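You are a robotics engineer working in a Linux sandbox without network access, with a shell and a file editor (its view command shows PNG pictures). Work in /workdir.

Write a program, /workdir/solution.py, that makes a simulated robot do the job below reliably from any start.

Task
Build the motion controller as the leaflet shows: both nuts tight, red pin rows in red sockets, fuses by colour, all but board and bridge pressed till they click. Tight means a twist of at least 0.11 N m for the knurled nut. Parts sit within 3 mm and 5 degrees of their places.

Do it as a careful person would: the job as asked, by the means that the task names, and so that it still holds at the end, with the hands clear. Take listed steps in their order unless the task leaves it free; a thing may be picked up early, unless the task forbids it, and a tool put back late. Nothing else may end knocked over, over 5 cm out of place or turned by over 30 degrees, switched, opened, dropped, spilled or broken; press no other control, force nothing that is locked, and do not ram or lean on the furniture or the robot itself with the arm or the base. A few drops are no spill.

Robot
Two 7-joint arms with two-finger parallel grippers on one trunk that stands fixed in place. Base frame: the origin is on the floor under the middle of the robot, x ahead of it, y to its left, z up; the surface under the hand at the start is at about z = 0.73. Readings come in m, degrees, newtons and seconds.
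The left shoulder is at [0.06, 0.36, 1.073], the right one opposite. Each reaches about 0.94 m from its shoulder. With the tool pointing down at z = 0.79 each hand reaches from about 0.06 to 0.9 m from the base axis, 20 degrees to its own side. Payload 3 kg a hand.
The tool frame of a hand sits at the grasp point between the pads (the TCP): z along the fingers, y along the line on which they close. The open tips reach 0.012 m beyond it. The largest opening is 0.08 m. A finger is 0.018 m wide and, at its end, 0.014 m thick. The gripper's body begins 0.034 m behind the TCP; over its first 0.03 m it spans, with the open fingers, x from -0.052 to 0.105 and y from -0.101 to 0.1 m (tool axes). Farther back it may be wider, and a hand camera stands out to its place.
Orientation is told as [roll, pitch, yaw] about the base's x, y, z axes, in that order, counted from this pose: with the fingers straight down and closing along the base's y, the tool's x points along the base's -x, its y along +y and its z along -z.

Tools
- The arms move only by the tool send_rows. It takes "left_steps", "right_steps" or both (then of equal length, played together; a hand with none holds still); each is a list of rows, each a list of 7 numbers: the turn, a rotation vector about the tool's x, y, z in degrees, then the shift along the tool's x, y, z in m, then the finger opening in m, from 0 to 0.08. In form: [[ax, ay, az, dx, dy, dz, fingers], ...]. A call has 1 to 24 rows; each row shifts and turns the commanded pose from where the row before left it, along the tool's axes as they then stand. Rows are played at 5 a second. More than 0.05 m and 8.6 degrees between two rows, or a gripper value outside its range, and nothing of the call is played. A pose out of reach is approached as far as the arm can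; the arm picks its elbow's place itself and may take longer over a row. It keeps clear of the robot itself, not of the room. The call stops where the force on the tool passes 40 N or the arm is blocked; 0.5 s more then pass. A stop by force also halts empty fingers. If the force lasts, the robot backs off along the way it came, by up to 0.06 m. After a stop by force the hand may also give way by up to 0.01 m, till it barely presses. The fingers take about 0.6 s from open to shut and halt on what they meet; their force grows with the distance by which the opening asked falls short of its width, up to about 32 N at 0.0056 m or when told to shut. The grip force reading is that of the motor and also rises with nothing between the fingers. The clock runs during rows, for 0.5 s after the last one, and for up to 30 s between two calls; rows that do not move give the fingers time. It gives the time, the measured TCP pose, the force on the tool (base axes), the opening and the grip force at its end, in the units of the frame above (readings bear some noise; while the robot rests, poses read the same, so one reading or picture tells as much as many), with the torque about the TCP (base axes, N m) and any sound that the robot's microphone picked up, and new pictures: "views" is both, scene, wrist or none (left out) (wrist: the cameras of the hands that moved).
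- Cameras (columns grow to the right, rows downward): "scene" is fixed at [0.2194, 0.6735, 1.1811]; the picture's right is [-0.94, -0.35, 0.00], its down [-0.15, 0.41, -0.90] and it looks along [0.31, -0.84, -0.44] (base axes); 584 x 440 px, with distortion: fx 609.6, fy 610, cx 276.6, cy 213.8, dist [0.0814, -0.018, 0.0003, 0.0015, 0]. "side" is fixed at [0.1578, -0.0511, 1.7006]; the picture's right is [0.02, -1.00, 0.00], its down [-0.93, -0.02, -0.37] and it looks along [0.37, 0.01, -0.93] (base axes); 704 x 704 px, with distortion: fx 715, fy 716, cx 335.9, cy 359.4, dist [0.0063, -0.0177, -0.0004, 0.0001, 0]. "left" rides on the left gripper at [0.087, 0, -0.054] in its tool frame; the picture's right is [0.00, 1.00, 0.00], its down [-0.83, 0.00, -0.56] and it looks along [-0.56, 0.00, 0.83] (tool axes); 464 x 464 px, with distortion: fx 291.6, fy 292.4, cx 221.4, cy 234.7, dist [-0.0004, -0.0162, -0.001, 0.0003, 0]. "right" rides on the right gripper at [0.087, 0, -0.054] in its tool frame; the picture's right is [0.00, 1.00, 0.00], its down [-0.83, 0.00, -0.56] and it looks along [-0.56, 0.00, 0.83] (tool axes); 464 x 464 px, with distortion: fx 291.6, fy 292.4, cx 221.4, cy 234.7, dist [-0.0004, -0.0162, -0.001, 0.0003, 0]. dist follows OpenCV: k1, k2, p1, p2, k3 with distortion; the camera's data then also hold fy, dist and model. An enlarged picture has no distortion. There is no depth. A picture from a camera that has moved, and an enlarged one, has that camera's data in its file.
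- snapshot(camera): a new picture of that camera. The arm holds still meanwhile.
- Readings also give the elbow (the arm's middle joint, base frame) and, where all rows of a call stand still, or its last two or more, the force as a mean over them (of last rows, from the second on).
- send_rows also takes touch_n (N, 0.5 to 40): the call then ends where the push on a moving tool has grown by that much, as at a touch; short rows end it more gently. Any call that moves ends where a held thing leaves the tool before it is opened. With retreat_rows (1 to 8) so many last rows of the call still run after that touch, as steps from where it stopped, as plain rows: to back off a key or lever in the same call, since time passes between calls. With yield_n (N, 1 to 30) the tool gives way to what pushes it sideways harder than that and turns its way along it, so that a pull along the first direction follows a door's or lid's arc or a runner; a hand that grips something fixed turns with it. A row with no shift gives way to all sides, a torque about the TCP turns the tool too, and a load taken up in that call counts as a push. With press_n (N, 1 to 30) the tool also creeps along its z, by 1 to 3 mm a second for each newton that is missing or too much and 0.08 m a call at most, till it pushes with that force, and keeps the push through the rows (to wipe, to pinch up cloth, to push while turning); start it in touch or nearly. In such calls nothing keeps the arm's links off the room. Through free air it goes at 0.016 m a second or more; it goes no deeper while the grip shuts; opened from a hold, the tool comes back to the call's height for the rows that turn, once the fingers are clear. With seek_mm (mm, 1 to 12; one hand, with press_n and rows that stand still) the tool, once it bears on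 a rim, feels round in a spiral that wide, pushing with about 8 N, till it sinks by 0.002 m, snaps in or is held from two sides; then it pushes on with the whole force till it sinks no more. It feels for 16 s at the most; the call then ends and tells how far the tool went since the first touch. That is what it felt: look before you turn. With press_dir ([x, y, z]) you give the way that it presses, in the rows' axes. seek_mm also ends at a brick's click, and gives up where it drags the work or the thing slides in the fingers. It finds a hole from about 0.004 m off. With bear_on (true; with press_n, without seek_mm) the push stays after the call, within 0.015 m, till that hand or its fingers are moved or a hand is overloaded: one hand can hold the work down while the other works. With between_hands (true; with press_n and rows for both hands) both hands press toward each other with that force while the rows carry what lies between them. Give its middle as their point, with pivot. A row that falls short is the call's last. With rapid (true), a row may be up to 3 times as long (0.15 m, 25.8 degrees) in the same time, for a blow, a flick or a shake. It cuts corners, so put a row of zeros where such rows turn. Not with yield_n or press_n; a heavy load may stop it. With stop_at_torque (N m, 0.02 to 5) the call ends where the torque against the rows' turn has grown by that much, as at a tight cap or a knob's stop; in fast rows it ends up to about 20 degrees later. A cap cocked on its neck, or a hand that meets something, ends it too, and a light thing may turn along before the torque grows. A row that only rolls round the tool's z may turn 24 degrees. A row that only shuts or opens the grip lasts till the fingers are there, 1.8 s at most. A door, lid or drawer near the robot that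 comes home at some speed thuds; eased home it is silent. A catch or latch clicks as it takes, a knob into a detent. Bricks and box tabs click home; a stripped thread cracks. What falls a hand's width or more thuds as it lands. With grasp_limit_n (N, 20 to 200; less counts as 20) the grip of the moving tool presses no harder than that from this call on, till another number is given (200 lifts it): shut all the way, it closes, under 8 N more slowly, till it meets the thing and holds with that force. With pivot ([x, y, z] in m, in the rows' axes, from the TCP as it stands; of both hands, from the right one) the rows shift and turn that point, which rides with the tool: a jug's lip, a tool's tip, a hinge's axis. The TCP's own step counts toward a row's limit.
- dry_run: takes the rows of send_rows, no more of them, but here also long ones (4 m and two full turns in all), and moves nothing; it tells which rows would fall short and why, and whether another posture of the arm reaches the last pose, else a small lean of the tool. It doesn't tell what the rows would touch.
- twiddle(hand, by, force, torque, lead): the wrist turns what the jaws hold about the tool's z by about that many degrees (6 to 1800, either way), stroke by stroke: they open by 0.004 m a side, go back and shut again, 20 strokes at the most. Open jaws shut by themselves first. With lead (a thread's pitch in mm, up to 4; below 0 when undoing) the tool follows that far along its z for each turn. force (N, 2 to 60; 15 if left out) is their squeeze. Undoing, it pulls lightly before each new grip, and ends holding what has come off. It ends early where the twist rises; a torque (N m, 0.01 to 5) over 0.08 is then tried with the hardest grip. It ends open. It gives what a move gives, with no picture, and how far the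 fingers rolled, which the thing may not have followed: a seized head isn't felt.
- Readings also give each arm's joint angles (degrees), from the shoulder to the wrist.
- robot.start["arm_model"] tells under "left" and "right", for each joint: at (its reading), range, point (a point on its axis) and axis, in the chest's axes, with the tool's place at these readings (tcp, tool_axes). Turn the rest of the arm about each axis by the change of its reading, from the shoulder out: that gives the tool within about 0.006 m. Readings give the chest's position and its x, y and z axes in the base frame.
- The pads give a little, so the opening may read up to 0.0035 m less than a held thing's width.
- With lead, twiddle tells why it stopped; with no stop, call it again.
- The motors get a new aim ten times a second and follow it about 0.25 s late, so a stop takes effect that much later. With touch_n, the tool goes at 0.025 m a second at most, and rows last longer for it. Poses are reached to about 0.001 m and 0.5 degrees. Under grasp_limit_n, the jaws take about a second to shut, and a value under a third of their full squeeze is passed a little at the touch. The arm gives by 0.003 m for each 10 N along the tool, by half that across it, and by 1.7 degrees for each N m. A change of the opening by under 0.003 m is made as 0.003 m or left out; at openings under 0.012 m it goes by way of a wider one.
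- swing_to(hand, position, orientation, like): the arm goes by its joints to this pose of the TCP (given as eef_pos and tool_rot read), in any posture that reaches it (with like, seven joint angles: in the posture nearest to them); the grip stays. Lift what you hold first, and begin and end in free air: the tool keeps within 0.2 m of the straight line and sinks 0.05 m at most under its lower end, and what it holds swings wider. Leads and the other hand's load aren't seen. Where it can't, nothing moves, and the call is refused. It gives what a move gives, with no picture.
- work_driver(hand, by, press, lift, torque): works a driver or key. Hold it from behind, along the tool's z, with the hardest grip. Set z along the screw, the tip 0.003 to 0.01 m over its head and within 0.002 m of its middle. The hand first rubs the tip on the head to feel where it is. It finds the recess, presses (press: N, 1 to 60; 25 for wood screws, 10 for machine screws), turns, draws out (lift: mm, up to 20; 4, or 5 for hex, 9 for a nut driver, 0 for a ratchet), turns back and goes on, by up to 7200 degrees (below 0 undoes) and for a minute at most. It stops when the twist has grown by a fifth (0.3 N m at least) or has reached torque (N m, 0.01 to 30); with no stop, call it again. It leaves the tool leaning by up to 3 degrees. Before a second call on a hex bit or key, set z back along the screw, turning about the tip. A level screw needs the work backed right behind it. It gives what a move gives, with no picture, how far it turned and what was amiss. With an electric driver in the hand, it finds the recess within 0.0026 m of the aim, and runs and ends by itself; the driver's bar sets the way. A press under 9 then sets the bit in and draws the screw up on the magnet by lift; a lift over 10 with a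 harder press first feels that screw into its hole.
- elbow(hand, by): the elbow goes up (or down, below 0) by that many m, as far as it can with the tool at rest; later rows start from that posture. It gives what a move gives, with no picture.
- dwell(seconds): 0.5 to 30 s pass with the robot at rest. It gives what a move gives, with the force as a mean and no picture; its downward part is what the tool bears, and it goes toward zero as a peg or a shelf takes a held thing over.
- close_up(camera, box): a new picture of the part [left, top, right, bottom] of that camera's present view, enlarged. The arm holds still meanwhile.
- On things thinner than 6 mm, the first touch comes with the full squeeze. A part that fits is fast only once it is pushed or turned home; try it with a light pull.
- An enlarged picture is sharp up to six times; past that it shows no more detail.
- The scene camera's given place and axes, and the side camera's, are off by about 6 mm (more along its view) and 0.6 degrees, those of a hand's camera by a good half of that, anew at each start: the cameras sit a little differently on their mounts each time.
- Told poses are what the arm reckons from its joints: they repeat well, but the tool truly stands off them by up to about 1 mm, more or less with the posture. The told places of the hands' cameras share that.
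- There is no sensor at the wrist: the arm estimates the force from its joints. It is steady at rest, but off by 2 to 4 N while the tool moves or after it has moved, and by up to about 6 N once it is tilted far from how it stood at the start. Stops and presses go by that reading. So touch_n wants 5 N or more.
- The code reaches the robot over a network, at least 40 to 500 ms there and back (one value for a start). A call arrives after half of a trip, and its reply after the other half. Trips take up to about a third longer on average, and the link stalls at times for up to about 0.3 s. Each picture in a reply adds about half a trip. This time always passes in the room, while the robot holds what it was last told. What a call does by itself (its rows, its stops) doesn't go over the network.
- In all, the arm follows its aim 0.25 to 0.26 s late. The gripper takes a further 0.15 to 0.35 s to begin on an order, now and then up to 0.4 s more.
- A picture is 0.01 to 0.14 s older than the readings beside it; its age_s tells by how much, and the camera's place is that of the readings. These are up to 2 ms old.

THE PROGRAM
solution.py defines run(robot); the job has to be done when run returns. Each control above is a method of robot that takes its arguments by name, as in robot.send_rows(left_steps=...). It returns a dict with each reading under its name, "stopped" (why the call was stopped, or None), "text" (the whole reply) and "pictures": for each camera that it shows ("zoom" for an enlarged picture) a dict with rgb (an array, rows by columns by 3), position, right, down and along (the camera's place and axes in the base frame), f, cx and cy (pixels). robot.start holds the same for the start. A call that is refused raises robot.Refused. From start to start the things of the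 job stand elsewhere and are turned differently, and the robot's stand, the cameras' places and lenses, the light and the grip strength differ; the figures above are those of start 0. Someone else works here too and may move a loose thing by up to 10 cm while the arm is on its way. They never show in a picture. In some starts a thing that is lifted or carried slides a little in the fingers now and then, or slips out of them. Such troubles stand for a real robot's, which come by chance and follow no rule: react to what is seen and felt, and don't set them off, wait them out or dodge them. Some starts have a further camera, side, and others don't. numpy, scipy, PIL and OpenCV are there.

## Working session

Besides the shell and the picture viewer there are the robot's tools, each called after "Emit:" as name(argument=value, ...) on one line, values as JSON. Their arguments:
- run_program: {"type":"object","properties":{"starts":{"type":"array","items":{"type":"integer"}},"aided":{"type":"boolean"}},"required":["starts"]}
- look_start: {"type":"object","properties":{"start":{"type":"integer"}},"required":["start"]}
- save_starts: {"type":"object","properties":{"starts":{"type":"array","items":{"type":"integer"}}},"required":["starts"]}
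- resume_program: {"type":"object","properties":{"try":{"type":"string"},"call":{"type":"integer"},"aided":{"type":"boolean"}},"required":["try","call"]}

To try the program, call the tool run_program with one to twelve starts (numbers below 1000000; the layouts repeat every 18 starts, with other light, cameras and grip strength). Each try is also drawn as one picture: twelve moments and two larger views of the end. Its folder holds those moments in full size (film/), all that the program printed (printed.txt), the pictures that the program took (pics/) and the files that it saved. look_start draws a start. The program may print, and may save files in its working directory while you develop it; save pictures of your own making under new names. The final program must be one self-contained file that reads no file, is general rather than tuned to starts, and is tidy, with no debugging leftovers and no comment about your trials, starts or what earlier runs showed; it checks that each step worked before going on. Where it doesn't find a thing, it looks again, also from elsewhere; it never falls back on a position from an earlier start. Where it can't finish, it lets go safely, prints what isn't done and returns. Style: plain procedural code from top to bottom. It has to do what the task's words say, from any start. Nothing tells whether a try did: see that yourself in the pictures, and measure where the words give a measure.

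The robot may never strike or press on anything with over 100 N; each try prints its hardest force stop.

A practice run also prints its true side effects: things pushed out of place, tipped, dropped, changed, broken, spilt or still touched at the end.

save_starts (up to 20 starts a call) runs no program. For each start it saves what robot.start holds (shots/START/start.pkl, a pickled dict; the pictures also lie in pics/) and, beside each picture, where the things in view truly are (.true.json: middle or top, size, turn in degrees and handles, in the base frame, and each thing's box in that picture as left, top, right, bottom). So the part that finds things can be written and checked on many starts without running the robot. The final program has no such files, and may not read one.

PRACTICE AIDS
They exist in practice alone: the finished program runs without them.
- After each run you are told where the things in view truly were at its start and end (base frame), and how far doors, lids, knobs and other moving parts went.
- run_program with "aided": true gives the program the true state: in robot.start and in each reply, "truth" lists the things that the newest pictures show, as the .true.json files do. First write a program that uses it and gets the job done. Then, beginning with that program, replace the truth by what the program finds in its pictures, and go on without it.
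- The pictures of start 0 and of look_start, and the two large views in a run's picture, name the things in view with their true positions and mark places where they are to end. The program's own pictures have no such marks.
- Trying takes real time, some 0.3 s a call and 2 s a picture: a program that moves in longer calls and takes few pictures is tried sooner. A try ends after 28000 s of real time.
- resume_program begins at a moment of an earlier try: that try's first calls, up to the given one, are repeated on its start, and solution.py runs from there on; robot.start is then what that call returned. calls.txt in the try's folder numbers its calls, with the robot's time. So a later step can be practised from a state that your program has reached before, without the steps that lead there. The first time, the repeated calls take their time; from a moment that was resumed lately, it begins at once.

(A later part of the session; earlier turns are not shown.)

```bash
cd /workdir && cat src/e_motion.py src/f_look.py src/g_survey.py
```

```text
# ---------------------------------------------------------------------------------------------
# Moving the arms
# ---------------------------------------------------------------------------------------------

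WIDEST = 0.08
LINK_MARGINS = np.array([15] * 9 + [5] * 2) * MM
TRUNK = np.vstack([lump((-300, -600, 0), (175, 600, 745)), lump((-300, -120, 0), (100, 120, 1200))])
TABLE = lump((0, -2000, 0), (2000, 2000, 730))
PARKED = {"right": hand_pose((0.42, -0.37, 1.05)), "left": hand_pose((0.42, 0.40, 1.05))}


def reading(hand, name):
    return np.array(state["reply"][f"{hand}_{name}"])


def told_pose(hand):
    rotation = Rotation.from_euler("xyz", reading(hand, "tool_rot"), degrees=True).as_matrix()
    return pose(reading(hand, "eef_pos"), rotation) @ FINGERS_DOWN


def posture(hand):
    return (reading(hand, "joint angles") - JOINT_ZERO) * JOINT_SIGN


def settle(hand, reply, target=None):
    """Takes in a reply; says whether the hand has come to its target."""
    state["reply"] = reply
    state["heard"] += str(reply.get("heard", ""))
    arm = arms[hand]
    arm["at"] = told_pose(hand) @ arm["bias"]
    if target is None or reply["stopped"]:
        return False
    distance, angle = apart(arm["at"], target)
    if distance < 1.2 * MM and angle < 0.8:
        arm["at"] = target
    return distance < 3 * MM and angle < 1.5


def rows_between(start, target, opening, step):
    distance, angle = apart(start, target)
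    count = int(max(1, np.ceil(distance / step), np.ceil(angle / min(8.0, step * 400))))
    way = to_vector(inverse(start) @ target) / count
    return [[*np.degrees(way[3:]), *Rotation.from_rotvec(-row * way[3:]).apply(way[:3]), opening]
            for row in range(count)]


def slide(hand, *targets, step=0.03, touch_n=None):
    """Moves the tool in straight lines through the targets; says whether it got to the last."""
    arm = arms[hand]
    rows = []
    for start, target in zip((arm["at"], *targets), targets):
        rows += rows_between(start, target, arm["opening"], step)
    for first in range(0, len(rows), 24):
        reply = state["robot"].send_rows(**{hand + "_steps": np.array(rows[first:first + 24]).tolist()},
                                         **(dict(touch_n=touch_n) if touch_n else {}))
        if reply["stopped"]:
            break
    return settle(hand, reply, targets[-1])


def set_fingers(hand, opening):
    """Opens or shuts the fingers; gives the gap that they have come to."""
    arm = arms[hand]
    arm["opening"] = float(np.clip(opening, 0, WIDEST))
    row = [0.0] * 6 + [arm["opening"]]
    settle(hand, state["robot"].send_rows(**{hand + "_steps": [row]}), arm["at"])
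    return float(reading(hand, "finger_gap"))


def padded(lumps, margin):
    return lumps + np.r_[np.zeros(15), margin]


def tool_lumps(opening, kind=None, held=None):
    """The hand, and the part that it holds, each with the margin that it needs."""
    lumps = [finger_lumps(opening), padded(PALM, 3 * MM)]
    return np.vstack(lumps + ([] if kind is None else [placed(held, BULK[kind])]))


def present_tool(hand):
    arm = arms[hand]
    gap = max(float(reading(hand, "finger_gap")), arm["opening"])
    return tool_lumps(gap, arm["thing"]["kind"], arm["held"]) if arm["thing"] else tool_lumps(gap)


def present_arm(hand):
    return arm_lumps(hand, posture(hand), present_tool(hand))


PARKED_ANGLES = {hand: min(all_postures(hand, PARKED[hand]), key=strain) for hand in HANDS}
PARKED_ARM = {hand: padded(arm_lumps(hand, PARKED_ANGLES[hand], tool_lumps(WIDEST)), 10 * MM) for hand in HANDS}


def obstacles(*skipped):
    """The room and the things that stand in it."""
    skipped += tuple(arm["thing"] for arm in arms.values())
    return np.vstack([state["room"]] + [placed(thing["pose"], BULK[thing["kind"]]) for thing in things
                                        if all(thing is not one for one in skipped)])


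def ceiling(around):
    """The height of the tallest thing on the table."""
    return np.max(corners_of(around[len(state["room"]):])[:, 2], initial=state["table"])


def headroom(tool, lumps, around):
    """By how much the tool has to rise to be well above all the things on the table."""
    return ceiling(around) + 0.017 - corners_of(placed(tool, lumps))[:, 2].min()


def airspace():
    return np.vstack([state["room"], lump((200, -700, 0), (950, 450, ceiling(obstacles()) / MM))])


def arm_room(hand, angles, around):
    """The clearance of the arm's links, beyond the margin that they need."""
    lumps = arm_lumps(hand, angles, np.zeros((0, 16)))
    lumps[..., 15] += LINK_MARGINS
    return np.minimum(clearance(lumps[..., 2:, :], around, 0.03), clearance(lumps[..., 3:, :], TRUNK, 0.03))


def good_postures(hand, tool, around, near=None):
    """The postures for a pose of the tool in which the links are clear, with their costs, best first."""
    found = all_postures(hand, tool)
    cost = strain(found) + (0 if near is None else (((found - near) / 150) ** 2).sum(1))
    order = np.argsort(cost)
    order = np.r_[order[:10], order[10::1 + len(order) // 60]]
    if not len(order):
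        return found, cost
    room = arm_room(hand, found[order], around)
    cost = cost[order] + np.maximum(1 - room / 0.03, 0)
    keep = np.argsort(cost)
    keep = keep[room[keep] > 0]
    return found[order][keep], cost[keep]


def follow(hand, angles, tool):
    """The posture to which the arm comes when its tool goes a short way; None if it can't."""
    found = () if angles is None else all_postures(hand, tool)
    change = np.abs(found - angles).max(1) if len(found) else [np.inf]
    return found[np.argmin(((found - angles) ** 2).sum(1))] if np.min(change) < 45 else None


def swing_is_clear(hand, start, end, around, tool):
    sweep = np.abs(end - start).max()
    share = np.linspace(0, 1, int(sweep / 2) + 4)
    path = start + share[:, None] * (end - start)
    places = tool_pose(hand, path)
    points = places[:, :3, 3]
    if (points[:, 2].min() < min(points[0, 2], points[-1, 2]) - 0.04
            or np.linalg.norm(points - points[0] - share[:, None] * (points[-1] - points[0]), axis=1).max() > 0.17):
        return False
    room = clearance(placed(places, tool), around, 0.03)
    allowed = np.minimum(room[0] + share * sweep * 0.2 * MM, room[-1] + (1 - share) * sweep * 0.2 * MM) - MM
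    if (room < np.minimum(allowed, 0.012)).any():
        return False
    room = arm_room(hand, path, around)
    return room.min() >= min(room[0] - MM, room[-1] - MM, 0)


def is_clear(hand, angles, around, tool, margin=0.0):
    return (arm_room(hand, angles, around) > min(margin, 0)
            and clearance(placed(tool_pose(hand, angles), tool), around, 0.03) > margin)


def shortened(path, is_free):
    """The stops of a path that can't be left out."""
    if len(path) == 1:
        return []
    farthest = next(index for index in range(len(path) - 1, 0, -1) if index == 1 or is_free(path[0], path[index]))
    return [path[farthest]] + shortened(path[farthest:], is_free)


def find_path(hand, end, around):
    """Postures through which the arm can swing to the last one, found by growing paths from both ends."""
    start, tool = posture(hand), present_tool(hand)

    def is_free(one, two):
        return swing_is_clear(hand, one, two, around, tool)

    if is_free(start, end):
        return [end]
    random = np.random.default_rng(0)
    leaving, coming, found = [[start]], [[end]], []
    for attempt in range(900):
        growing, waiting = (leaving, coming) if attempt % 2 else (coming, leaving)
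        aim = random.dirichlet((0.7, 0.7, 0.5)) @ [start, end, PARKED_ANGLES[hand]]
        aim = np.clip(aim + random.normal(0, 8 + attempt / 25, 7), JOINT_LOW + 5, JOINT_HIGH - 5)
        path = min(growing, key=lambda one: np.linalg.norm(one[-1] - aim))
        stop = path[-1] + (aim - path[-1]) * min(1, random.uniform(10, 60) / np.abs(aim - path[-1]).max())
        if is_clear(hand, stop, around, tool, 0.012) and is_free(path[-1], stop):
            growing.append(path + [stop])
            rest = min(waiting, key=lambda one: np.linalg.norm(one[-1] - stop))
            if is_free(stop, rest[-1]):
                whole = growing[-1] + rest[::-1]
                found.append(shortened(whole if growing is leaving else whole[::-1], is_free))
        if len(found) == 4:
            break
    return min(found, default=None,
               key=lambda path: np.linalg.norm(np.diff([start] + path, axis=0), axis=1).sum() + 30 * len(path))


def swing_joints(hand, place, angles, splits=2):
    """One swing by the joints; where the robot refuses it, the same way in halves."""
    orientation = Rotation.from_matrix((place @ FINGERS_DOWN)[:3, :3]).as_euler("xyz", degrees=True)
    try:
        reply = state["robot"].swing_to(hand=hand, position=place[:3, 3].tolist(), orientation=orientation.tolist(),
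                                        like=(angles * JOINT_SIGN + JOINT_ZERO).tolist())
    except state["robot"].Refused as refusal:
        if not splits:
            raise Trouble(f"a swing of the {hand} arm was refused: {refusal}")
        halfway = (posture(hand) + angles) / 2
        swing_joints(hand, tool_pose(hand, halfway), halfway, splits - 1)
        return swing_joints(hand, place, angles, splits - 1)
    if not settle(hand, reply, place) and (reply["stopped"] or apart(arms[hand]["at"], place)[0] > 0.01):
        raise Trouble(f"the {hand} arm was stopped on its way: {reply['stopped']}")


def swing(hand, target, angles=None, opening=None):
    """Takes the hand through free air to the target; the other arm makes way if it has to."""
    other = OTHER[hand]
    rise = headroom(arms[hand]["at"], present_tool(hand), obstacles())
    if rise > 5 * MM:
        slide(hand, raised(arms[hand]["at"], rise))
    if opening is not None and opening < arms[hand]["opening"]:
        set_fingers(hand, opening)
    if angles is None:
        choice = good_postures(hand, target, np.vstack([airspace(), PARKED_ARM[other]]), posture(hand))[0]
        if not len(choice):
            raise Trouble(f"the {hand} arm can't reach its place")
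        angles = choice[0]
    other_arm = padded(present_arm(other), 5 * MM)
    clear = is_clear(hand, angles, other_arm, present_tool(hand), -3 * MM)
    path = find_path(hand, angles, np.vstack([airspace(), other_arm])) if clear else None
    if path is None and not (is_parked(other) or arms[other]["thing"] or target is PARKED[hand]):
        park(other)
        return swing(hand, target, angles, opening)
    if path is None:
        raise Trouble(f"the {hand} arm has no free way")
    for stop in path:
        swing_joints(hand, target if stop is angles else tool_pose(hand, stop), stop)
    if opening is not None and opening > arms[hand]["opening"]:
        set_fingers(hand, opening)


def is_parked(hand):
    return np.abs(posture(hand) - PARKED_ANGLES[hand]).max() < 15 and apart(arms[hand]["at"], PARKED[hand])[0] < 0.02


def park(hand):
    if not is_parked(hand):
        swing(hand, PARKED[hand], PARKED_ANGLES[hand])


# ---------------------------------------------------------------------------------------------
# The hand cameras
# ---------------------------------------------------------------------------------------------

MOUNT = pose((0.087, 0, -0.054), np.c_[(0, 1, 0), unit(np.array([-0.8269, 0, -0.5623])),
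                                       unit(np.array([-0.5623, 0, 0.8269]))])


def camera_pose(shot):
    left, _, right = np.linalg.svd(np.c_[shot["right"], shot["down"], shot["along"]])
    return pose(shot["position"], left @ right)


def whole_view(hand, tool=None):
    """What the hand's camera covers, without a picture."""
    arm = arms[hand]
    return dict(arm["lens"], pose=(arm["at"] if tool is None else tool) @ arm["mount"])


def take_picture(hand, box):
    arm = arms[hand]
    reply = state["robot"].close_up(camera=hand, box=[int(side) for side in box])
    state["heard"] += str(reply.get("heard", ""))
    shot = reply["pictures"]["zoom"]
    arm["at"] = camera_pose(shot) @ inverse(MOUNT)
    arm["bias"] = inverse(told_pose(hand)) @ arm["at"]
    return develop(shot, arm["at"] @ arm["mount"], arm["gains"])


def look_at(hand, points, margin=0.005):
    """An enlarged picture that holds the points, as far as the camera sees them."""
    view = whole_view(hand)
    full = view["size"]
    depth = np.maximum(moved(inverse(view["pose"]), points)[:, 2:], 0.03)
    pixels = np.clip(project(view, points), 0, full)
    low = np.maximum(pixels - margin * view["f"] / depth, 0).min(0)
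    high = np.minimum(pixels + margin * view["f"] / depth, full).max(0)
    size = int(np.clip((high - low).max(), full / 6, full))
    corner = np.clip((low + high - size) / 2, 0, full - size).astype(int)
    return take_picture(hand, (*corner, *(corner + size)))


def outline(kind, place):
    model = MODELS[kind]
    return moved(place, np.where(SIGNS < 0, model["low"].min(0), model["high"].max(0)))


def fingers_seen(hand):
    return finger_pair(float(reading(hand, "finger_gap"))), arms[hand]["at"]


def calibrate(hand):
    """Finds how the camera really sits on the hand, from where it sees the open fingers."""
    arm = arms[hand]
    fingers = fingers_seen(hand)[0]
    picture = dict(take_picture(hand, (0, 0, arm["lens"]["size"], arm["lens"]["size"])), pose=MOUNT)
    way = unit(MOUNT[:3, 3])
    guesses = best_matches(picture, fingers, [pose(way * depth * MM) for depth in range(-9, 10, 3)], 0.009,
                           normal=way, detail=200)
    slack = (6, 6, 6, 0.3, 0.3, 0.3)
    place, share = max((fit_pose([picture], fingers, guess, slack, windows=(8, 6, 4, 3, 2, 1.5))
                        for _, _, guess in guesses), key=lambda fit: fit[1])
    if share < 0.45:
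        return False
    arm["mount"] = inverse(place) @ MOUNT
    pads = [moved(arm["at"], np.where(SIGNS < 0, fingers["low"][piece], fingers["high"][piece])) for piece in (0, 3)]
    pictures = [dict(look_at(hand, pad, 0.008), pose=MOUNT) for pad in pads]
    place, share = fit_pose(pictures, fingers, place, slack, windows=(5, 4, 3, 2, 1.5))
    arm["mount"] = inverse(place) @ MOUNT
    return True


def begin(robot):
    cv2.setNumThreads(1)
    state.update(robot=robot, reply=robot.start, table=0.73, room=TABLE, heard="", tried=[], undone=[])
    things.clear()
    for hand, arm in arms.items():
        shot = robot.start["pictures"][hand]
        arm.update(at=told_pose(hand), bias=np.eye(4), opening=WIDEST, thing=None, held=None, mount=MOUNT,
                   gains=wood_gains(shot["rgb"]),
                   lens=dict(f=shot["f"], centre=np.array([shot["cx"], shot["cy"]]), size=len(shot["rgb"])))


def viewpoint(eye, yaw, pitch):
    """The pose of the tool that has its camera at this place."""
    place = hand_pose((0, 0, 0), yaw, pitch)
    return pose(np.array(eye) - moved(place, MOUNT[:3, 3])) @ place


# ---------------------------------------------------------------------------------------------
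# Finding the things on the table
# ---------------------------------------------------------------------------------------------

def resting(kind, point, lying):
    """The pose of a part that is turned like this and rests on the table with its middle over the point."""
    middle = centre_of(kind, lying)
    return shift(point[0] - middle[0], point[1] - middle[1], state["table"] - lowest_point(kind, lying)) @ lying


def rest_poses(kind, point, lying):
    repeat = SYMMETRY.get(kind, 360) if abs(lying[2, 2]) > 0.99 else 360
    return [resting(kind, point, turn("z", yaw) @ lying) for yaw in range(0, repeat, 6 if kind in LARGE else 15)]


def centre_of(kind, place):
    return moved(place, middle_of(MODELS[kind]))


def lowest_point(kind, place):
    return moved(place, MODELS[kind]["corners"])[:, 2].min()


def size_of(kind):
    return np.linalg.norm(MODELS[kind]["high"].max(0) - MODELS[kind]["low"].min(0))


def cover(pictures, points, margin):
    """Takes what the points enclose, with a margin, out of the search in these pictures."""
    for picture in pictures:
        depth = moved(inverse(picture["pose"]), points)[:, 2]
        if depth.min() > 0.01:
            hull = cv2.convexHull(np.int32(np.clip(project(picture, points), -9999, 9999)))
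            cv2.fillConvexPoly(picture["open"], hull, 0)
            cv2.polylines(picture["open"], [hull], True, 0, 1 + int(2 * margin * picture["f"] / depth.mean()))


def values_at(picture, plane, points):
    """The plane's values where the picture shows the points, and 0 elsewhere."""
    u, v = np.moveaxis(np.rint(project(picture, points)).astype(int), -1, 0)
    shown = (np.minimum(u, v) >= 0) & (np.maximum(u, v) < len(plane))
    return plane[v * shown, u * shown] * shown


def shown_share(picture, kind, place):
    return values_at(picture, picture["open"], outline(kind, place)).mean()


def table_shows(pictures, colour, xs, ys):
    """Where on a grid in the table's plane any of the pictures has this colour."""
    points = np.stack(np.meshgrid(xs, ys, [state["table"]], indexing="ij"), -1)[:, :, 0]
    return np.max([values_at(picture, picture["shares"][COLOURS.index(colour)] * picture["open"], points)
                   for picture in pictures], 0) > 127


def find_wall(pictures):
    """The wall beside the table's right edge, as a lump."""
    xs, ys = np.arange(0.42, 0.8, 0.02), np.arange(-0.9, -0.3, 0.002)
    edge = ys[ndimage.minimum_filter1d(table_shows(pictures, "wood", xs, ys), 9, origin=-4).argmax(1)]
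    first, second = np.triu_indices(len(xs), 5)
    slope = np.median((edge[first] - edge[second]) / (xs[first] - xs[second]))
    foot = shift(0, np.median(edge - slope * xs)) @ turn("z", np.degrees(np.arctan(slope)))
    return placed(foot, lump((-500, -300, 0), (1500, -6, 2000)))


def find_leaflets(pictures):
    """What stands at the back of the table, as a row of lumps that lean like the leaflets."""
    xs, ys = np.arange(0.56, 1.1, 0.002), np.arange(-0.7, 0.7, 0.01)
    wood = table_shows(pictures, "wood", xs, ys).T
    begins = (table_shows(pictures, "grey", xs, ys).T & ~ndimage.maximum_filter1d(wood, 3, origin=-1)
              & (ndimage.uniform_filter1d(np.float32(wood), 41, origin=-20) < 0.3))
    feet = ndimage.median_filter(np.where(begins.any(1), xs[begins.argmax(1)], xs[-1]), 9)
    feet = ndimage.grey_opening(feet, 11)
    return np.vstack([placed(shift(x, y, state["table"]) @ turn("y", 25.9), lump((0, -10, 0), (120, 10, 310), 3))
                      for x, y in zip(feet, ys)])


def patches(kind, pictures):
    """The middles of the patches that have the colour and about the size of this kind of thing."""
    found, size = [], size_of(kind)
    height = np.ptp(moved(LYING.get(kind, np.eye(4)), MODELS[kind]["corners"])[:, 2])
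    for picture in pictures:
        whole = np.array([(0, 0), (picture["size"],) * 2])
        mask = np.uint8(evidence(picture, COLOURS.index(KINDS[kind][1]), *whole) > 0.1)
        mask = cv2.morphologyEx(mask, cv2.MORPH_CLOSE, np.ones((5, 5), np.uint8))
        _, _, boxes, middles = cv2.connectedComponentsWithStats(mask)
        for box, middle in zip(boxes[1:], middles[1:]):
            point = on_level(picture, middle, state["table"] + 0.65 * height)
            scale = moved(inverse(picture["pose"]), point)[2] / picture["f"]
            share = np.sqrt(box[4]) * scale / size
            if share > 0.1 and box[2:4].max() * scale < 2.5 * size:
                found.append((-abs(share - 0.5), point))
    found = [point for _, point in sorted(found, key=lambda patch: -patch[0])]
    return [point for index, point in enumerate(found)
            if all(np.linalg.norm(point - earlier) > size / 4 for earlier in found[:index])]


def judge(kind, place, pictures, rim):
    """How well all the pictures that look there bear out a part at this pose."""
    size = size_of(kind)
    scores = [(shown_share(picture, kind, place), picture) for picture in pictures]
    scores = [(shown ** 2 * picture["f"], best_matches(picture, MODELS[kind], [place], 0.004 + size / 30, rim=rim))
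              for shown, picture in scores if shown > (0.2 if size > 0.1 else 0.7)]
    scores = np.array([(weight, matches[0][1]) for weight, matches in scores] + [(30, 0)])
    return np.average(scores[:, 1], weights=scores[:, 0])


def search(kind, pictures, ways):
    """Where the pictures show things of this kind that lie in one of these ways: (score, pose), best first."""
    found, size, model = [], size_of(kind), MODELS[kind]
    vivid = KINDS[kind][1] not in ("grey", "black")
    rim = 0 if vivid else min(size / 9, 0.006)
    for point in patches(kind, pictures)[:8 if size > 0.2 else 30]:
        poses = [place for lying in ways for place in rest_poses(kind, point, lying)]
        picture = max(pictures, key=lambda view: shown_share(view, kind, poses[0]) ** 3 * view["f"]
                      - 100 * np.linalg.norm(view["pose"][:3, 3] - point))
        for _, _, place in best_matches(picture, model, poses, size / 2, detail=90 if size > 0.1 else 36, rim=rim)[:1]:
            place, edges = fit_pose([picture], model, place, (size * 50, size * 50, 0.3, 0.3, 0.3, 5))
            colours = judge(kind, place, pictures, rim)
            found.append((np.sqrt(max(colours, 0) * max(edges - 0.25, 0.3 * vivid)), place))
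    found.sort(key=lambda match: -match[0])
    centres = np.array([centre_of(kind, place) for _, place in found])
    return [match for index, match in enumerate(found)
            if (np.linalg.norm((centres[:index] - centres[index])[:, :2], axis=1) > 0.015).all()]


def overview(hand):
    """The camera's whole picture and two enlarged ones, with the robot itself left out of the search."""
    size = arms[hand]["lens"]["size"]
    part = int(0.58 * size)
    boxes = (0, 0, size, size), (0, 0, part, part), (size - part, 0, size, part)
    pictures = [take_picture(hand, box) for box in boxes]
    pictures[0]["open"][int(0.96 * size):] = 0
    fingers = placed(arms[hand]["at"], finger_lumps(float(reading(hand, "finger_gap"))))
    for lumps in np.split(fingers, 2) + list(present_arm(OTHER[hand])[:, None]):
        cover(pictures, corners_of(lumps), 0.002)
    return pictures


def tour(offset):
    """Pictures of the whole table; the offset gives other points of view."""
    pictures = []
    for hand, columns in (("right", (-0.36, -0.10)), ("left", (0.18,))):
        park(OTHER[hand])
        rows = [(0.39, 20), (0.55, 0)]
        for y in columns:
            for x, pitch in rows:
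                swing(hand, viewpoint((x + offset[0], y + offset[1], 1.13), 0, pitch))
                if arms[hand]["mount"] is MOUNT:
                    calibrate(hand)
                pictures += overview(hand)
            rows.reverse()
    return pictures


def cover_room(pictures):
    """Leaves the floor, the wall and the leaflets out of the search."""
    for picture in pictures:
        points = on_level(picture, np.indices(picture["open"].shape).T, state["table"])
        wall = state["wall"][0]
        beyond = ((points - wall[:3]) @ wall[3:12].reshape(3, 3))[..., 1] < wall[13] + 0.006
        picture["open"][beyond | (points[..., 0] < 0.2)] = 0
    for one in state["leaflets"]:
        cover(pictures, corners_of(one[None]), 0.003)


def cover_things(pictures, *skipped):
    for thing in things:
        if all(thing is not one for one in skipped):
            cover(pictures, moved(thing["pose"], MODELS[thing["kind"]]["corners"]), 0.003)


def all_of(kind):
    return [thing for thing in things if thing["kind"] == kind]


def take_stock(pictures, kinds):
    """Adds the things of these kinds that are not yet known."""
    for kind in kinds:
        missing = KINDS[kind][0] - len(all_of(kind))
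        for score, place in search(kind, pictures, [LYING.get(kind, np.eye(4))])[:missing] if missing else ():
            if score > 0.22:
                things.append(dict(kind=kind, pose=place, seated=False, lost=False))
                cover(pictures, moved(place, MODELS[kind]["corners"]), 0.003)


def survey():
    """Finds the wall, the leaflets and all the parts; looks again from elsewhere while any are missing."""
    for hand in HANDS:
        if arms[hand]["at"][2, 3] < 1.03:
            slide(hand, raised(arms[hand]["at"], 1.04 - arms[hand]["at"][2, 3]))
    for offset in ((0, 0), (0.03, 0.07), (-0.02, -0.05)):
        pictures = tour(offset)
        state.update(wall=find_wall(pictures), leaflets=np.zeros((0, 16)))
        cover_room(pictures)
        cover_things(pictures)
        take_stock(pictures, ("board", "power supply"))
        state["leaflets"] = find_leaflets(pictures)
        state["room"] = np.vstack([TABLE, state["wall"], state["leaflets"]])
        cover_room(pictures)
        take_stock(pictures, KINDS)
        missing = [kind for kind, (count, _) in KINDS.items() if len(all_of(kind)) < count]
        if not missing:
            state["front"] = corners_of(obstacles()[len(state["room"]):])[:, 0].min()
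            return
    raise Trouble("not found: " + ", ".join(missing))
```

```bash
cd /workdir && cat src/h_plan.py
```

```text
# ---------------------------------------------------------------------------------------------
# Grips, and plans that take a part from where it lies to its seat
# ---------------------------------------------------------------------------------------------

# Grips from above in which a part can be seated: closing axis, width, middle, height of the fingertips.
TOP_GRIPS = {"board": [("y", 15.9, 2.5, -3, 12.5), ("x", 18.9, 2.5, -3, 12.5)], "nut": [("y", 17.8, 0, 0, 6.5)],
             "driver": [("y", 14.85, 0, 0, 8)], "block": [("y", 13, 0, 0, 7)], "post": [("y", 14.4, 0, 0, 30)],
             "radio": [("x", 23.4, 0, 0, 1.5), ("y", 12.9, 0, 0, 5.6)], "fan": [("y", 40, 0, 0, 8)],
             "bridge": [("y", 48.2, 0, 0, 1.2), ("x", 47.1, 0, 0, 7.8)],
             **dict.fromkeys(FUSES, [("y", 5.5, 0, 0, 7.5)])}
# Boxes by whose opposite faces a part can be held in other ways: corners and closing axes.
HOLDS = {"driver": [((-7.85, -10.2, 0), (7.85, 10.2, 5.1), "xy"), ((-4.8, -7.4, 6.5), (4.8, 7.4, 17.5), "xy"),
                    ((-6.4, -1, -6), (6.4, 1, 17.5), "z")],
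         "block": [((-8.5, -6.5, 0), (8.5, 6.5, 15), "xy"), ((-6.8, -3.3, -8), (6.8, 3.3, 15), "z")],
         "radio": [((-11.7, -7.65, 0), (11.7, 7.65, 5.1), "xy")],
         "post": [((-2, -7.2, 0), (2, 7.2, 49), "y")], "fan": [((-20, -20, 0), (20, 20, 20), "xyz")],
         "nut": [((-2, -8.9, 4), (2, 8.9, 14), "y"), ((-2, -6.4, 0), (2, 6.4, 4), "y"),
                 ((-4.5, -4.5, 0), (4.5, 4.5, 14), "z")], "board": [], "bridge": [],
         **dict.fromkeys(FUSES, [((-9.2, -2.3, 0), (9.2, 2.3, 11), "xy"), ((-7, -0.8, -6.5), (7, 0.8, 13), "z")])}
ACROSS = {"x": turn("z", 90) @ FINGERS_DOWN, "y": FINGERS_DOWN, "z": turn("x", 90) @ FINGERS_DOWN}
HALF_TURN = turn("z", 180)
PICK_PLAY, SEAT_PLAY, NARROWEST = 8 * MM, 4 * MM, 12.5 * MM
MARGIN = 1.5 * MM
BACK, NEAR, LIFT, RAKE = 0.05, 0.02, 0.04, 0.06
# A nut is turned in strokes of so many steps, of so many degrees, to either side.
ROLLS, ROLL = 2, 24
MEETING_POINTS = np.array([(-0.02, 0, 0.9), (0.02, 0.1, 0.9), (0.08, 0.1, 0.9), (0.06, 0.02, 0.9), (0.02, -0.08, 0.94)])


def opened(grip, play):
    return max(grip["width"] + play, NARROWEST)


def top_grips(kind):
    """The grips in which a part can be seated. A grip's pose is that of the tool in the part's frame."""
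    grips = []
    for rank, (axis, width, x, y, tip) in enumerate(TOP_GRIPS[kind]):
        for lean in (0,) if kind == "nut" else (0, 15, -15, 30, -30):
            height = tip + 6 * np.cos(np.radians(lean)) + 7.5 * abs(np.sin(np.radians(lean)))
            place = pose(np.array([x, y, height]) * MM) @ ACROSS[axis] @ turn("y", lean) @ shift(z=-6 * MM)
            grips += [dict(pose=place @ side, width=width * MM, cost=0.3 * rank + abs(lean) / 10)
                      for side in (np.eye(4), HALF_TURN)[:1 if kind in SYMMETRY else 2]]
    return grips


def alike(kind, grip):
    """The grips that can't be told from this one once the part is in the hand."""
    return [dict(grip, pose=twin @ grip["pose"]) for twin in twins(kind)]


def upright_grips(kind, place, _):
    return [dict(grip, alike=True) for grip in top_grips(kind)] if place[2, 2] > 0.9 else []


def closing_fingers(width, narrowest):
    """The room that the fingers need to come round something of this width and to close on it."""
    return np.vstack([finger_lumps(max(width + PICK_PLAY, NARROWEST)), finger_lumps(narrowest)[::3]])


def side_grips(kind, place, around, top=np.inf):
    """Any grips for a part at this pose, with the fingertips on it no higher than top."""
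    grips = []
    model = MODELS[kind]
    own = BULK[kind] if kind in ("nut", "post") else np.vstack(
        [lump(low / MM, high / MM) for low, high in zip(model["low"], model["high"])])
    near = around[clearance(around[:, None], placed(place, BULK[kind]), 0.06) < 0.06]
    offsets = np.array([(x, 0, z) for x in np.arange(-22, 22.1, 1) for z in np.arange(-22, 22.1, 1)]) * MM
    for (low, high, axes), twin in itertools.product(HOLDS[kind], twins(kind)[:1 + (len(twins(kind)) - 1) // 2]):
        low, high = np.array(low) * MM, np.array(high) * MM
        for axis, lean in itertools.product(axes, range(0, 360, 15)):
            frame = twin @ pose((low + high) / 2) @ ACROSS[axis] @ turn("y", lean)
            across, along = (place @ frame)[2, 1:3]
            if along > -0.55 or abs(across) > 0.45:
                continue
            sizes = np.where(np.arange(3) == "xyz".index(axis), 0, high - low)
            width = (high - low).sum() - sizes.sum()
            grid = np.stack(np.meshgrid(*[np.linspace(-0.45, 0.45, 8 if size else 1) * size for size in sizes]), -1)
            face = moved(inverse(frame) @ twin, grid.reshape(-1, 3) + (low + high) / 2) - offsets[:, None]
            touched = within(face[..., 0], -8 * MM, 8 * MM, MM) * within(face[..., 2], -6 * MM, 11 * MM, MM)
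            area = touched.mean(1) * sizes[sizes > 0].prod() / MM ** 2
            cost = 25 / (area + 0.1) + np.linalg.norm(offsets - (0, 0, -4 * MM), axis=1) / 0.04 + 2 * (1 + along)
            cost += 2 * (axis == "z")
            poses = np.tile(frame, (len(offsets), 1, 1))
            poses[:, :3, 3] = moved(frame, offsets)
            tips = corners_of(finger_lumps(width)[::3])
            fitting = (area > 10) & ((poses[:, :3, 3] + (tips @ frame[:3, :3].T).max(0))[:, 2] < top)
            fitting &= (place @ poses)[:, 2, 3] + (tips @ (place @ frame)[2, :3]).min() > state["table"] + 0.5 * MM
            order = np.nonzero(fitting)[0][np.argsort(cost[fitting])][:400]
            for poses_now, fingers, others in ((place @ poses, closing_fingers(width, width), near),
                                               (poses, finger_lumps(width + 1.2 * MM), own)):
                if len(order):
                    order = order[clearance(placed(poses_now[order], fingers), others, MM) > 0][:40]
            grips += [dict(pose=poses[best] @ side, width=width, cost=cost[best], rough=axis == "z")
                      for best in order[:1] for side in (np.eye(4), HALF_TURN)]
    return grips


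def rough_grips(kind, place, around):
    """Grips that merely straddle a part, however it lies. They do for taking it to a better place."""
    model, grips = MODELS[kind], []
    points = np.stack(np.meshgrid(*np.linspace(model["low"].min(0), model["high"].max(0), 14).T), -1).reshape(-1, 3)
    points = points[np.any([(points @ planes[:, :3].T + planes[:, 3] < 0).all(1) for planes in model["planes"]], 0)]
    near = around[clearance(around[:, None], placed(place, BULK[kind]), 0.15) < 0.15]
    palm = padded(PALM, 3 * MM)
    turns = np.array(list(itertools.product(range(0, 360, 10), range(-54, 55, 9), (0, 10, -10, 20, -20))))
    frames = np.tile(pose(centre_of(kind, place)), (len(turns), 1, 1))
    frames[:, :3, :3] = Rotation.from_euler("ZYX", turns, degrees=True).as_matrix() @ FINGERS_DOWN[:3, :3]
    costs = 3 + np.abs(turns) @ (0, 1 / 40, 1 / 10)
    order = np.argsort(costs)
    order = order[clearance(placed(frames[order] @ shift(z=-0.01), palm), near, MM) > -6 * MM]
    for frame, cost in zip(frames[order], costs[order]):
        corners = moved(inverse(frame) @ place, model["corners"])
        low, high = corners.min(0), corners.max(0)
        width = high[1] - low[1]
        offsets = np.array([(x * MM, low[1] + width / 2, low[2] + z * MM)
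                            for x in range(-12, 13, 2) for z in range(-9, 16)])
        local = moved(inverse(frame) @ place, points) - offsets[:, None]
        bite = (np.abs(local[..., [0, 2]] - (0, 2.2 * MM)) < (7.5 * MM, 8.3 * MM)).all(2).mean(1)
        best = np.argsort(np.abs(offsets[:, 0]) / 0.05 - bite)
        best = best[(bite[best] > 0.2) & (width + PICK_PLAY < WIDEST)]
        poses = np.tile(frame, (len(best), 1, 1))
        poses[:, :3, 3] = moved(frame, offsets[best])
        fitting = clearance(placed(poses, np.vstack([closing_fingers(width, width / 2), palm])), near, MM) > 0
        grips += [dict(pose=inverse(place) @ tool, width=width, cost=cost + 0.7 / share, rough=True)
                  for tool, share in zip(poses[fitting][:1], bite[best][fitting])]
        if len(grips) == 80:
            break
    return grips


def surroundings(*skipped):
    """The obstacles, with a margin round all but the table and what lies flat on it."""
    around = obstacles(*skipped)
    around[corners_of(around)[:, 2].reshape(-1, 8).max(1) > state["table"] + 4 * MM, 15] += state["margin"]
    around[:len(state["room"]), 15] += 2 * (state["margin"] - MARGIN)
    around[0] = lump((0, -2000, 0), (2000, 2000, state["table"] / MM))
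    return around


def line_of_sight(eye, point):
    way = point - eye
    axes = Rotation.align_vectors([way], [(0, 0, 1)])[0].as_matrix()
    return placed(pose(eye, axes), lump((0, 0, 20), (0, 0, np.linalg.norm(way) / MM - 8), 1))


def access(hand, tool, opening, around, ends):
    """How the arm can have its tool at this pose and go from there to each end: (cost, posture at the first end)."""
    paths = [[tool @ from_vector(share * to_vector(inverse(tool) @ end)) for share in (0.1, 0.25, 0.5, 0.75, 1)]
             for end in ends]
    lumps = placed(np.array(sum(paths, [tool])), tool_lumps(opening))
    if clearance(lumps, around, MM).min() <= 0:
        return None
    tightness = 1 - clearance(lumps, around[1:], 5 * MM).min() / (5 * MM)
    for angles, cost in list(zip(*good_postures(hand, tool, around)))[:3]:
        postures = [follow(hand, follow(hand, angles, path[2]), path[4]) for path in paths]
        if all(one is not None for one in postures) and arm_room(hand, np.array(postures), around).min() > 0:
            return max(cost, *strain(np.array(postures))) + tightness, postures[0]
    return None


def way_to_pick(hand, kind, place, grip, around):
    """The cheapest way to take the part in a grip like this one; grips that have failed there cost more."""
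    ways, room = [], np.vstack([around, PARKED_ARM[OTHER[hand]]])
    for one in alike(kind, grip) if grip.get("alike") else [grip]:
        tool = place @ one["pose"]
        rise = max(headroom(tool, tool_lumps(one["width"], kind, inverse(one["pose"])), around), LIFT)
        back, near, up = tool @ shift(z=rise / tool[2, 2]), tool @ shift(z=-NEAR), raised(tool, rise)
        routes = ((back, up), (back, raised(back, 0.01)), (raised(near, up[2, 3] - near[2, 3]), up))
        for start, out in routes[:1 if kind in LARGE or tool[2, 2] < -0.99 else 3]:
            found = access(hand, tool, opened(one, PICK_PLAY), room, [start, out] + [near] * (start is not back))
            if found:
                sight = line_of_sight(moved(tool @ shift(z=-BACK), MOUNT[:3, 3]), centre_of(kind, place))
                doubts = int(clearance(sight, around[1:], MM) <= 0)
                doubts += sum(side == hand and is_near(tool, tried, 0.01, 20) for side, tried in state["tried"])
                ways.append(dict(hand=hand, grip=one, start=start, out=out, angles=found[1],
                                 cost=found[0] + one["cost"] + 3 * doubts))
                break
    return min(ways, key=lambda way: way["cost"], default=None)


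def can_turn(hand, seat, tool, opening, around):
    """Whether the fingers stand in front of the nut and behind it, where there is room, and can roll both ways."""
    tool = raised(tool, 0.01)
    return (abs(tool[:3, 1] @ seat[:3, 1]) > 0.99
            and access(hand, tool, opening, around, [tool @ turn("z", ROLLS * ROLL * way) for way in (-1, 1)]))


def way_to_seat(hand, kind, seat, grip, around):
    """The cheapest way to seat a part that is held in this grip, with the turn that it is to have there."""
    ways, room = [], np.vstack([around, PARKED_ARM[OTHER[hand]]])
    for twin in twins(kind):
        tool = seat @ twin @ grip["pose"]
        start = raised(tool, max(headroom(tool, tool_lumps(grip["width"], kind, inverse(grip["pose"])), around), LIFT))
        found = access(hand, tool, opened(grip, SEAT_PLAY), room, [start])
        if found and (kind != "nut" or can_turn(hand, seat, tool, opened(grip, SEAT_PLAY), room)):
            ways.append(dict(hand=hand, grip=grip, start=start, angles=found[1], cost=found[0], twin=twin))
    return min(ways, key=lambda way: way["cost"], default=None)


def ways_to_seat(thing, seat):
    kind, ways = thing["kind"], []
    for around in (surroundings(thing), obstacles(thing)):
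        ways = ways or list(filter(None, [way_to_seat(hand, kind, seat, grip, around)
                                          for hand in HANDS for grip in top_grips(kind)]))
    return sorted(ways, key=lambda way: way["cost"] + way["grip"]["cost"])


def direct_plan(kind, place, endings, around):
    """One hand picks the part and seats it."""
    plans = []
    for ending in endings if place[2, 2] > 0.7 else ():
        if plans and ending["cost"] + ending["grip"]["cost"] > min(plan["cost"] for plan in plans):
            break
        pick = way_to_pick(ending["hand"], kind, place, dict(ending["grip"], alike=True), around)
        if pick:
            plans.append(dict(pick=pick, ending=ending, cost=pick["cost"] + ending["cost"]))
    return min(plans, key=lambda plan: plan["cost"], default=None)


def hands_clear(given, taken):
    """The least gap between two hands that hold a part in these grips, or come to them and leave them."""
    gaps = []
    for one, two in ((given, taken), (taken, given)):
        way = np.array([one["pose"] @ shift(z=-back) for back in (0, 0.01, 0.025, BACK)])
        moving, still = placed(way, hand_lumps(opened(one, PICK_PLAY))), placed(two["pose"], hand_lumps(two["width"]))
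        gaps += [clearance(moving[:, :6], still[:6], 0.02).min() + 2 * MM, clearance(moving[:, 6:], still, 0.02).min()]
    return min(gaps)


def middle_x():
    """How far ahead the hands like to work: within easy reach, but well over the table."""
    return max(0.44, state["front"] + 0.1)


def hazard(point, around):
    """How bad it would be for a part to fall from this point: on other things, or near the table's edge."""
    aside = clearance(placed(pose((*point[:2], 0)), lump((0, 0, 740), (0, 0, 850))), around[1:], 0.06)
    return 1 - max(aside, 0) / 0.06 + max(state["front"] + 0.18 - point[0], 0) / 0.04


def find_meeting(giver, given, taken, around):
    """A pose of the part in the air at which both hands can hold it, with their postures."""
    taker = OTHER[giver]
    ways = given["pose"][:3, 2], taken["pose"][:3, 2]
    up = unit(-ways[0] - ways[1]) if ways[0] @ ways[1] > -0.9999 else given["pose"][:3, 0]
    towards = unit(ways[1] - ways[0]) * (1 if giver == "left" else -1)
    upright = pose(rotation=np.array([np.cross(towards, up), towards, up]))
    meetings = []
    for yaw, roll, pitch in sorted(itertools.product((0, 30, -30, 60, -60), (0, 20, -20), (0, -25, 25)),
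                                   key=lambda turns: np.abs(turns).sum()):
        for point in MEETING_POINTS + (middle_x(), 0, 0):
            place = pose(point) @ turn("z", yaw) @ turn("x", roll) @ turn("y", pitch) @ upright
            tools = place @ given["pose"], place @ taken["pose"]
            first = access(giver, tools[0], WIDEST / 2, around, [tools[0], tools[0] @ shift(z=-BACK)])
            if not first:
                continue
            both = np.vstack([around, arm_lumps(giver, first[1], np.zeros((0, 16)))])
            second = access(taker, tools[1], WIDEST / 2, both, [tools[1] @ shift(z=-BACK)])
            if second:
                meetings.append(dict(place=place, angles={giver: first[1], taker: second[1]},
                                     cost=first[0] + second[0] + hazard(point, around)))
        if len(meetings) >= 16:
            break
    return min(meetings, key=lambda meeting: meeting["cost"], default=None)


def passing_plan(kind, place, endings, around):
    """One hand picks the part and passes it to the other, which seats it."""
    grips = side_grips(kind, place, around, (TOP_GRIPS[kind][0][4] - 1.4) * MM)
    picks = [way_to_pick(hand, kind, place, grip, around) for grip in grips
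             for hand in {OTHER[ending["hand"]] for ending in endings}]
    pairs = [(pick["cost"] + ending["cost"] + ending["grip"]["cost"], pick, ending, taken)
             for pick in filter(None, picks) for ending in endings if ending["hand"] != pick["hand"]
             for taken in alike(kind, ending["grip"])]
    plans = []
    for cost, pick, ending, taken in sorted(pairs, key=lambda pair: pair[0]):
        if plans and (len(plans) > 3 or cost + 2 > min(plan["cost"] for plan in plans)):
            break
        gap = hands_clear(pick["grip"], taken)
        meeting = gap > 3 * MM and find_meeting(pick["hand"], pick["grip"], taken, around)
        if meeting:
            plans.append(dict(pick=pick, ending=ending, taken=taken, meeting=meeting, cost=cost + meeting["cost"]))
    return min(plans, key=lambda plan: plan["cost"], default=None)


def best_plan(kind, place, endings, around):
    """The way to the seat with one hand, else with two; a nut is too short for two hands."""
    plan = direct_plan(kind, place, endings, around)
    if plan is None and place[2, 2] < 0.9 and kind != "nut":
        return passing_plan(kind, place, endings, around)
    return plan


def ways_to_lift(kind, place, around):
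    """The ways in which either hand can take the part at all, the best first."""
    picks = []
    for family in (upright_grips, side_grips, rough_grips)[:1 if kind in LARGE else 3]:
        if all(pick["cost"] > 6 for pick in picks):
            picks += filter(None, [way_to_pick(hand, kind, place, grip, around)
                                   for grip in family(kind, place, around) for hand in HANDS])
    return sorted(picks, key=lambda pick: pick["cost"])


def free_spots(thing):
    """Points on the table, among the other things, where there is room for this one; the best first."""
    points = np.array([(x, y, state["table"] + 0.02) for x in np.arange(state["front"] + 0.03, 0.72, 0.02)
                       for y in np.arange(-0.3, 0.24, 0.02)])
    probes = np.tile(lump((0, 0, -15), (0, 0, 40)), (len(points), 1, 1))
    probes[:, 0, :3] += points
    room = clearance(probes, obstacles(thing)[1:], 0.2) - min(size_of(thing["kind"]) / 2, 0.045)
    cost = np.linalg.norm(points[:, :2] - (middle_x(), 0), axis=1)
    cost += 4 * np.maximum(0.035 + size_of(thing["kind"]) - room, 0)
    spots = []
    for point in points[room > 0.012][np.argsort(cost[room > 0.012])]:
        if all(np.linalg.norm(point - spot) > 0.035 for spot in spots):
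            spots.append(point)
    return spots


def release_pose(kind, lying, grip):
    """How a held part is let go to rest like this, with the tool not too flat; and how far it then sinks."""
    tilt = Rotation.align_vectors([(0, 0, -1)], [(lying @ grip["pose"])[:3, 2]])[0].as_rotvec()
    excess = max(np.linalg.norm(tilt) - np.radians(50), 0)
    release = resting(kind, (0, 0), from_vector(np.r_[0, 0, 0, unit(tilt) * excess]) @ lying)
    tips = corners_of(placed(release @ grip["pose"], finger_lumps(opened(grip, PICK_PLAY))))[:, 2].min()
    release = raised(release, max(state["table"] + 0.3 * MM - tips, 0))
    return release, centre_of(kind, release)[2] - centre_of(kind, resting(kind, (0, 0), lying))[2] + excess * 0.01


def ways_to_lay(thing, picks, lying, most=0.016):
    """Plans in which the part is taken in one of these ways and laid like this at a free spot, the best first."""
    kind, around = thing["kind"], surroundings(thing)
    drops = []
    for pick in picks:
        release, fall = release_pose(kind, lying, pick["grip"])
        palm = placed(shift(middle_x()) @ release @ pick["grip"]["pose"], PALM)
        if fall < most and clearance(palm, around[:1]) > 3 * MM:
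            drops.append((pick["cost"] + fall / (2 * MM), pick, release))
    drops.sort(key=lambda drop: drop[0])
    plans = []
    for point in free_spots(thing)[:15] if drops else ():
        for yaw in range(0, 360, 45):
            there = shift(*point[:2]) @ turn("z", yaw)
            spot = there @ resting(kind, (0, 0), lying)
            lumps = placed(spot, BULK[kind])
            if clearance(lumps, around[1:]) < 8 * MM or corners_of(lumps)[:, 0].min() < state["front"]:
                continue
            ways = []
            for cost, pick, release in drops[:4]:
                drop = way_to_pick(pick["hand"], kind, there @ release, dict(pick["grip"], alike=False), around)
                if drop:
                    ways += [dict(pick=pick, drop=drop, release=there @ release, spot=spot, cost=cost + drop["cost"])]
            plans += sorted(ways, key=lambda way: way["cost"])[:1]
        if len(plans) >= 12:
            break
    return sorted(plans, key=lambda plan: plan["cost"])


def ways_to_rest(kind, place):
    """The turns in which the part can rest, those nearest to this pose first."""
    ways = []
    for lying in sorted((way @ twin for way in WAYS_TO_LIE[kind] for twin in twins(kind)),
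                        key=lambda way: -way[2, :3] @ place[2, :3]):
        if all(lying[2, :3] @ way[2, :3] < 0.8 for way in ways):
            ways.append(lying)
    return ways


def moving_plan(thing, picks, endings, later):
    """One hand puts the part down at a spot from which there is a plan for it among the later obstacles.

    Where there is none, it lays the part down as nearly upright as it can, to go on from there.
    """
    halfway = []
    for lying in ways_to_rest(thing["kind"], thing["pose"]):
        plans, good = ways_to_lay(thing, picks, lying), []
        halfway += plans[:1]
        for plan in plans:
            onward = best_plan(thing["kind"], plan["spot"], endings, later)
            if onward:
                good.append(dict(plan, cost=plan["cost"] + onward["cost"]))
            if len(good) >= 3:
                break
        if good:
            return min(good, key=lambda plan: plan["cost"])
    return min(halfway, key=lambda plan: plan["cost"] - 10 * plan["spot"][2, 2], default=None)


def seat_of(step):
    return all_of("power supply")[0]["pose"] @ STEPS[step][1]


def last_step(kind):
    return max(step for step, (one, _) in enumerate(STEPS) if one == kind)


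def loose_parts():
    return [thing for thing in things if thing["kind"] in TOP_GRIPS and not thing["seated"]]


def foreseen(thing, *skipped):
    """The obstacles as they will be when the last part of this kind has its turn."""
    step = last_step(thing["kind"])
    gone = [other for other in things if other["kind"] in TOP_GRIPS and last_step(other["kind"]) < step]
    seated = [padded(placed(seat_of(earlier), BULK[STEPS[earlier][0]]), 1.5 * MM) for earlier in range(step)]
    return np.vstack([surroundings(thing, *gone, *skipped), *seated])


def neighbours(thing):
    """The loose parts that may keep the hands from this one, the likeliest first."""
    lumps = placed(thing["pose"], BULK[thing["kind"]])
    gaps = [(clearance(lumps, placed(other["pose"], BULK[other["kind"]]), 0.12), other)
            for other in loose_parts() if other is not thing]
    return [other for gap, other in sorted(gaps, key=lambda pair: pair[0] - 0.07 * (pair[1]["kind"] == "post"))
            if gap < 0.12][:4]


def way_to_push(thing, heading, around):
    """How the shut fingers can come down behind a part and draw it over the table, in this direction."""
    own, way = placed(thing["pose"], BULK[thing["kind"]]), heading[:3, 0]
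    centre = centre_of(thing["kind"], thing["pose"])
    choices = itertools.product((0.8 * MM, 3.2 * MM), (0, 180, 90, 270), (0, 15, 30, 45), HANDS)
    for height, spin, lean, hand in sorted(choices, key=lambda one: one[0] / MM + one[1] % 180 / 45 + one[2] / 15):
        tool = pose(centre) @ heading @ turn("y", lean) @ hand_pose((0, 0, 0), spin)
        tool = raised(tool, state["table"] + height - corners_of(placed(tool, finger_lumps(0)))[:, 2].min())
        behind = np.array([pose(-way * gap * MM) @ tool for gap in range(60)])
        tool = behind[np.argmax(clearance(placed(behind, finger_lumps(0)), own) > 2.5 * MM)]
        rise = max(headroom(tool, tool_lumps(0), np.vstack([around, own])), LIFT)
        start, end = tool @ shift(z=rise / tool[2, 2]), pose(way * RAKE) @ tool
        found = access(hand, tool, 0, np.vstack([around, PARKED_ARM[OTHER[hand]]]), [start, end, raised(end, rise)])
        if found and clearance(placed(np.array([tool, start]), tool_lumps(0)), own).min() > 0:
            return dict(hand=hand, start=start, angles=found[1], tool=tool, way=way)
    return None


def raking_plan(thing):
    """A way to draw a part that the fingers can't grip where it lies to a place where they can."""
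    kind, around = thing["kind"], surroundings(thing)
    headings = [turn("z", angle) for angle in range(0, 360, 15)]
    paths = [[pose(heading[:3, 0] * RAKE * share) @ raised(thing["pose"], 3 * MM) for share in (0.25, 0.5, 0.75, 1)]
             for heading in headings]
    room = clearance(placed(np.array(paths), BULK[kind]), around[1:], 0.1)
    for index in np.argsort(-room.sum(1)) if kind not in LARGE else ():
        plan = room[index].min() > 2 * MM and way_to_push(thing, headings[index], around)
        if plan and ways_to_lift(kind, raised(paths[index][-1], -3 * MM), around):
            return plan
    return None
```

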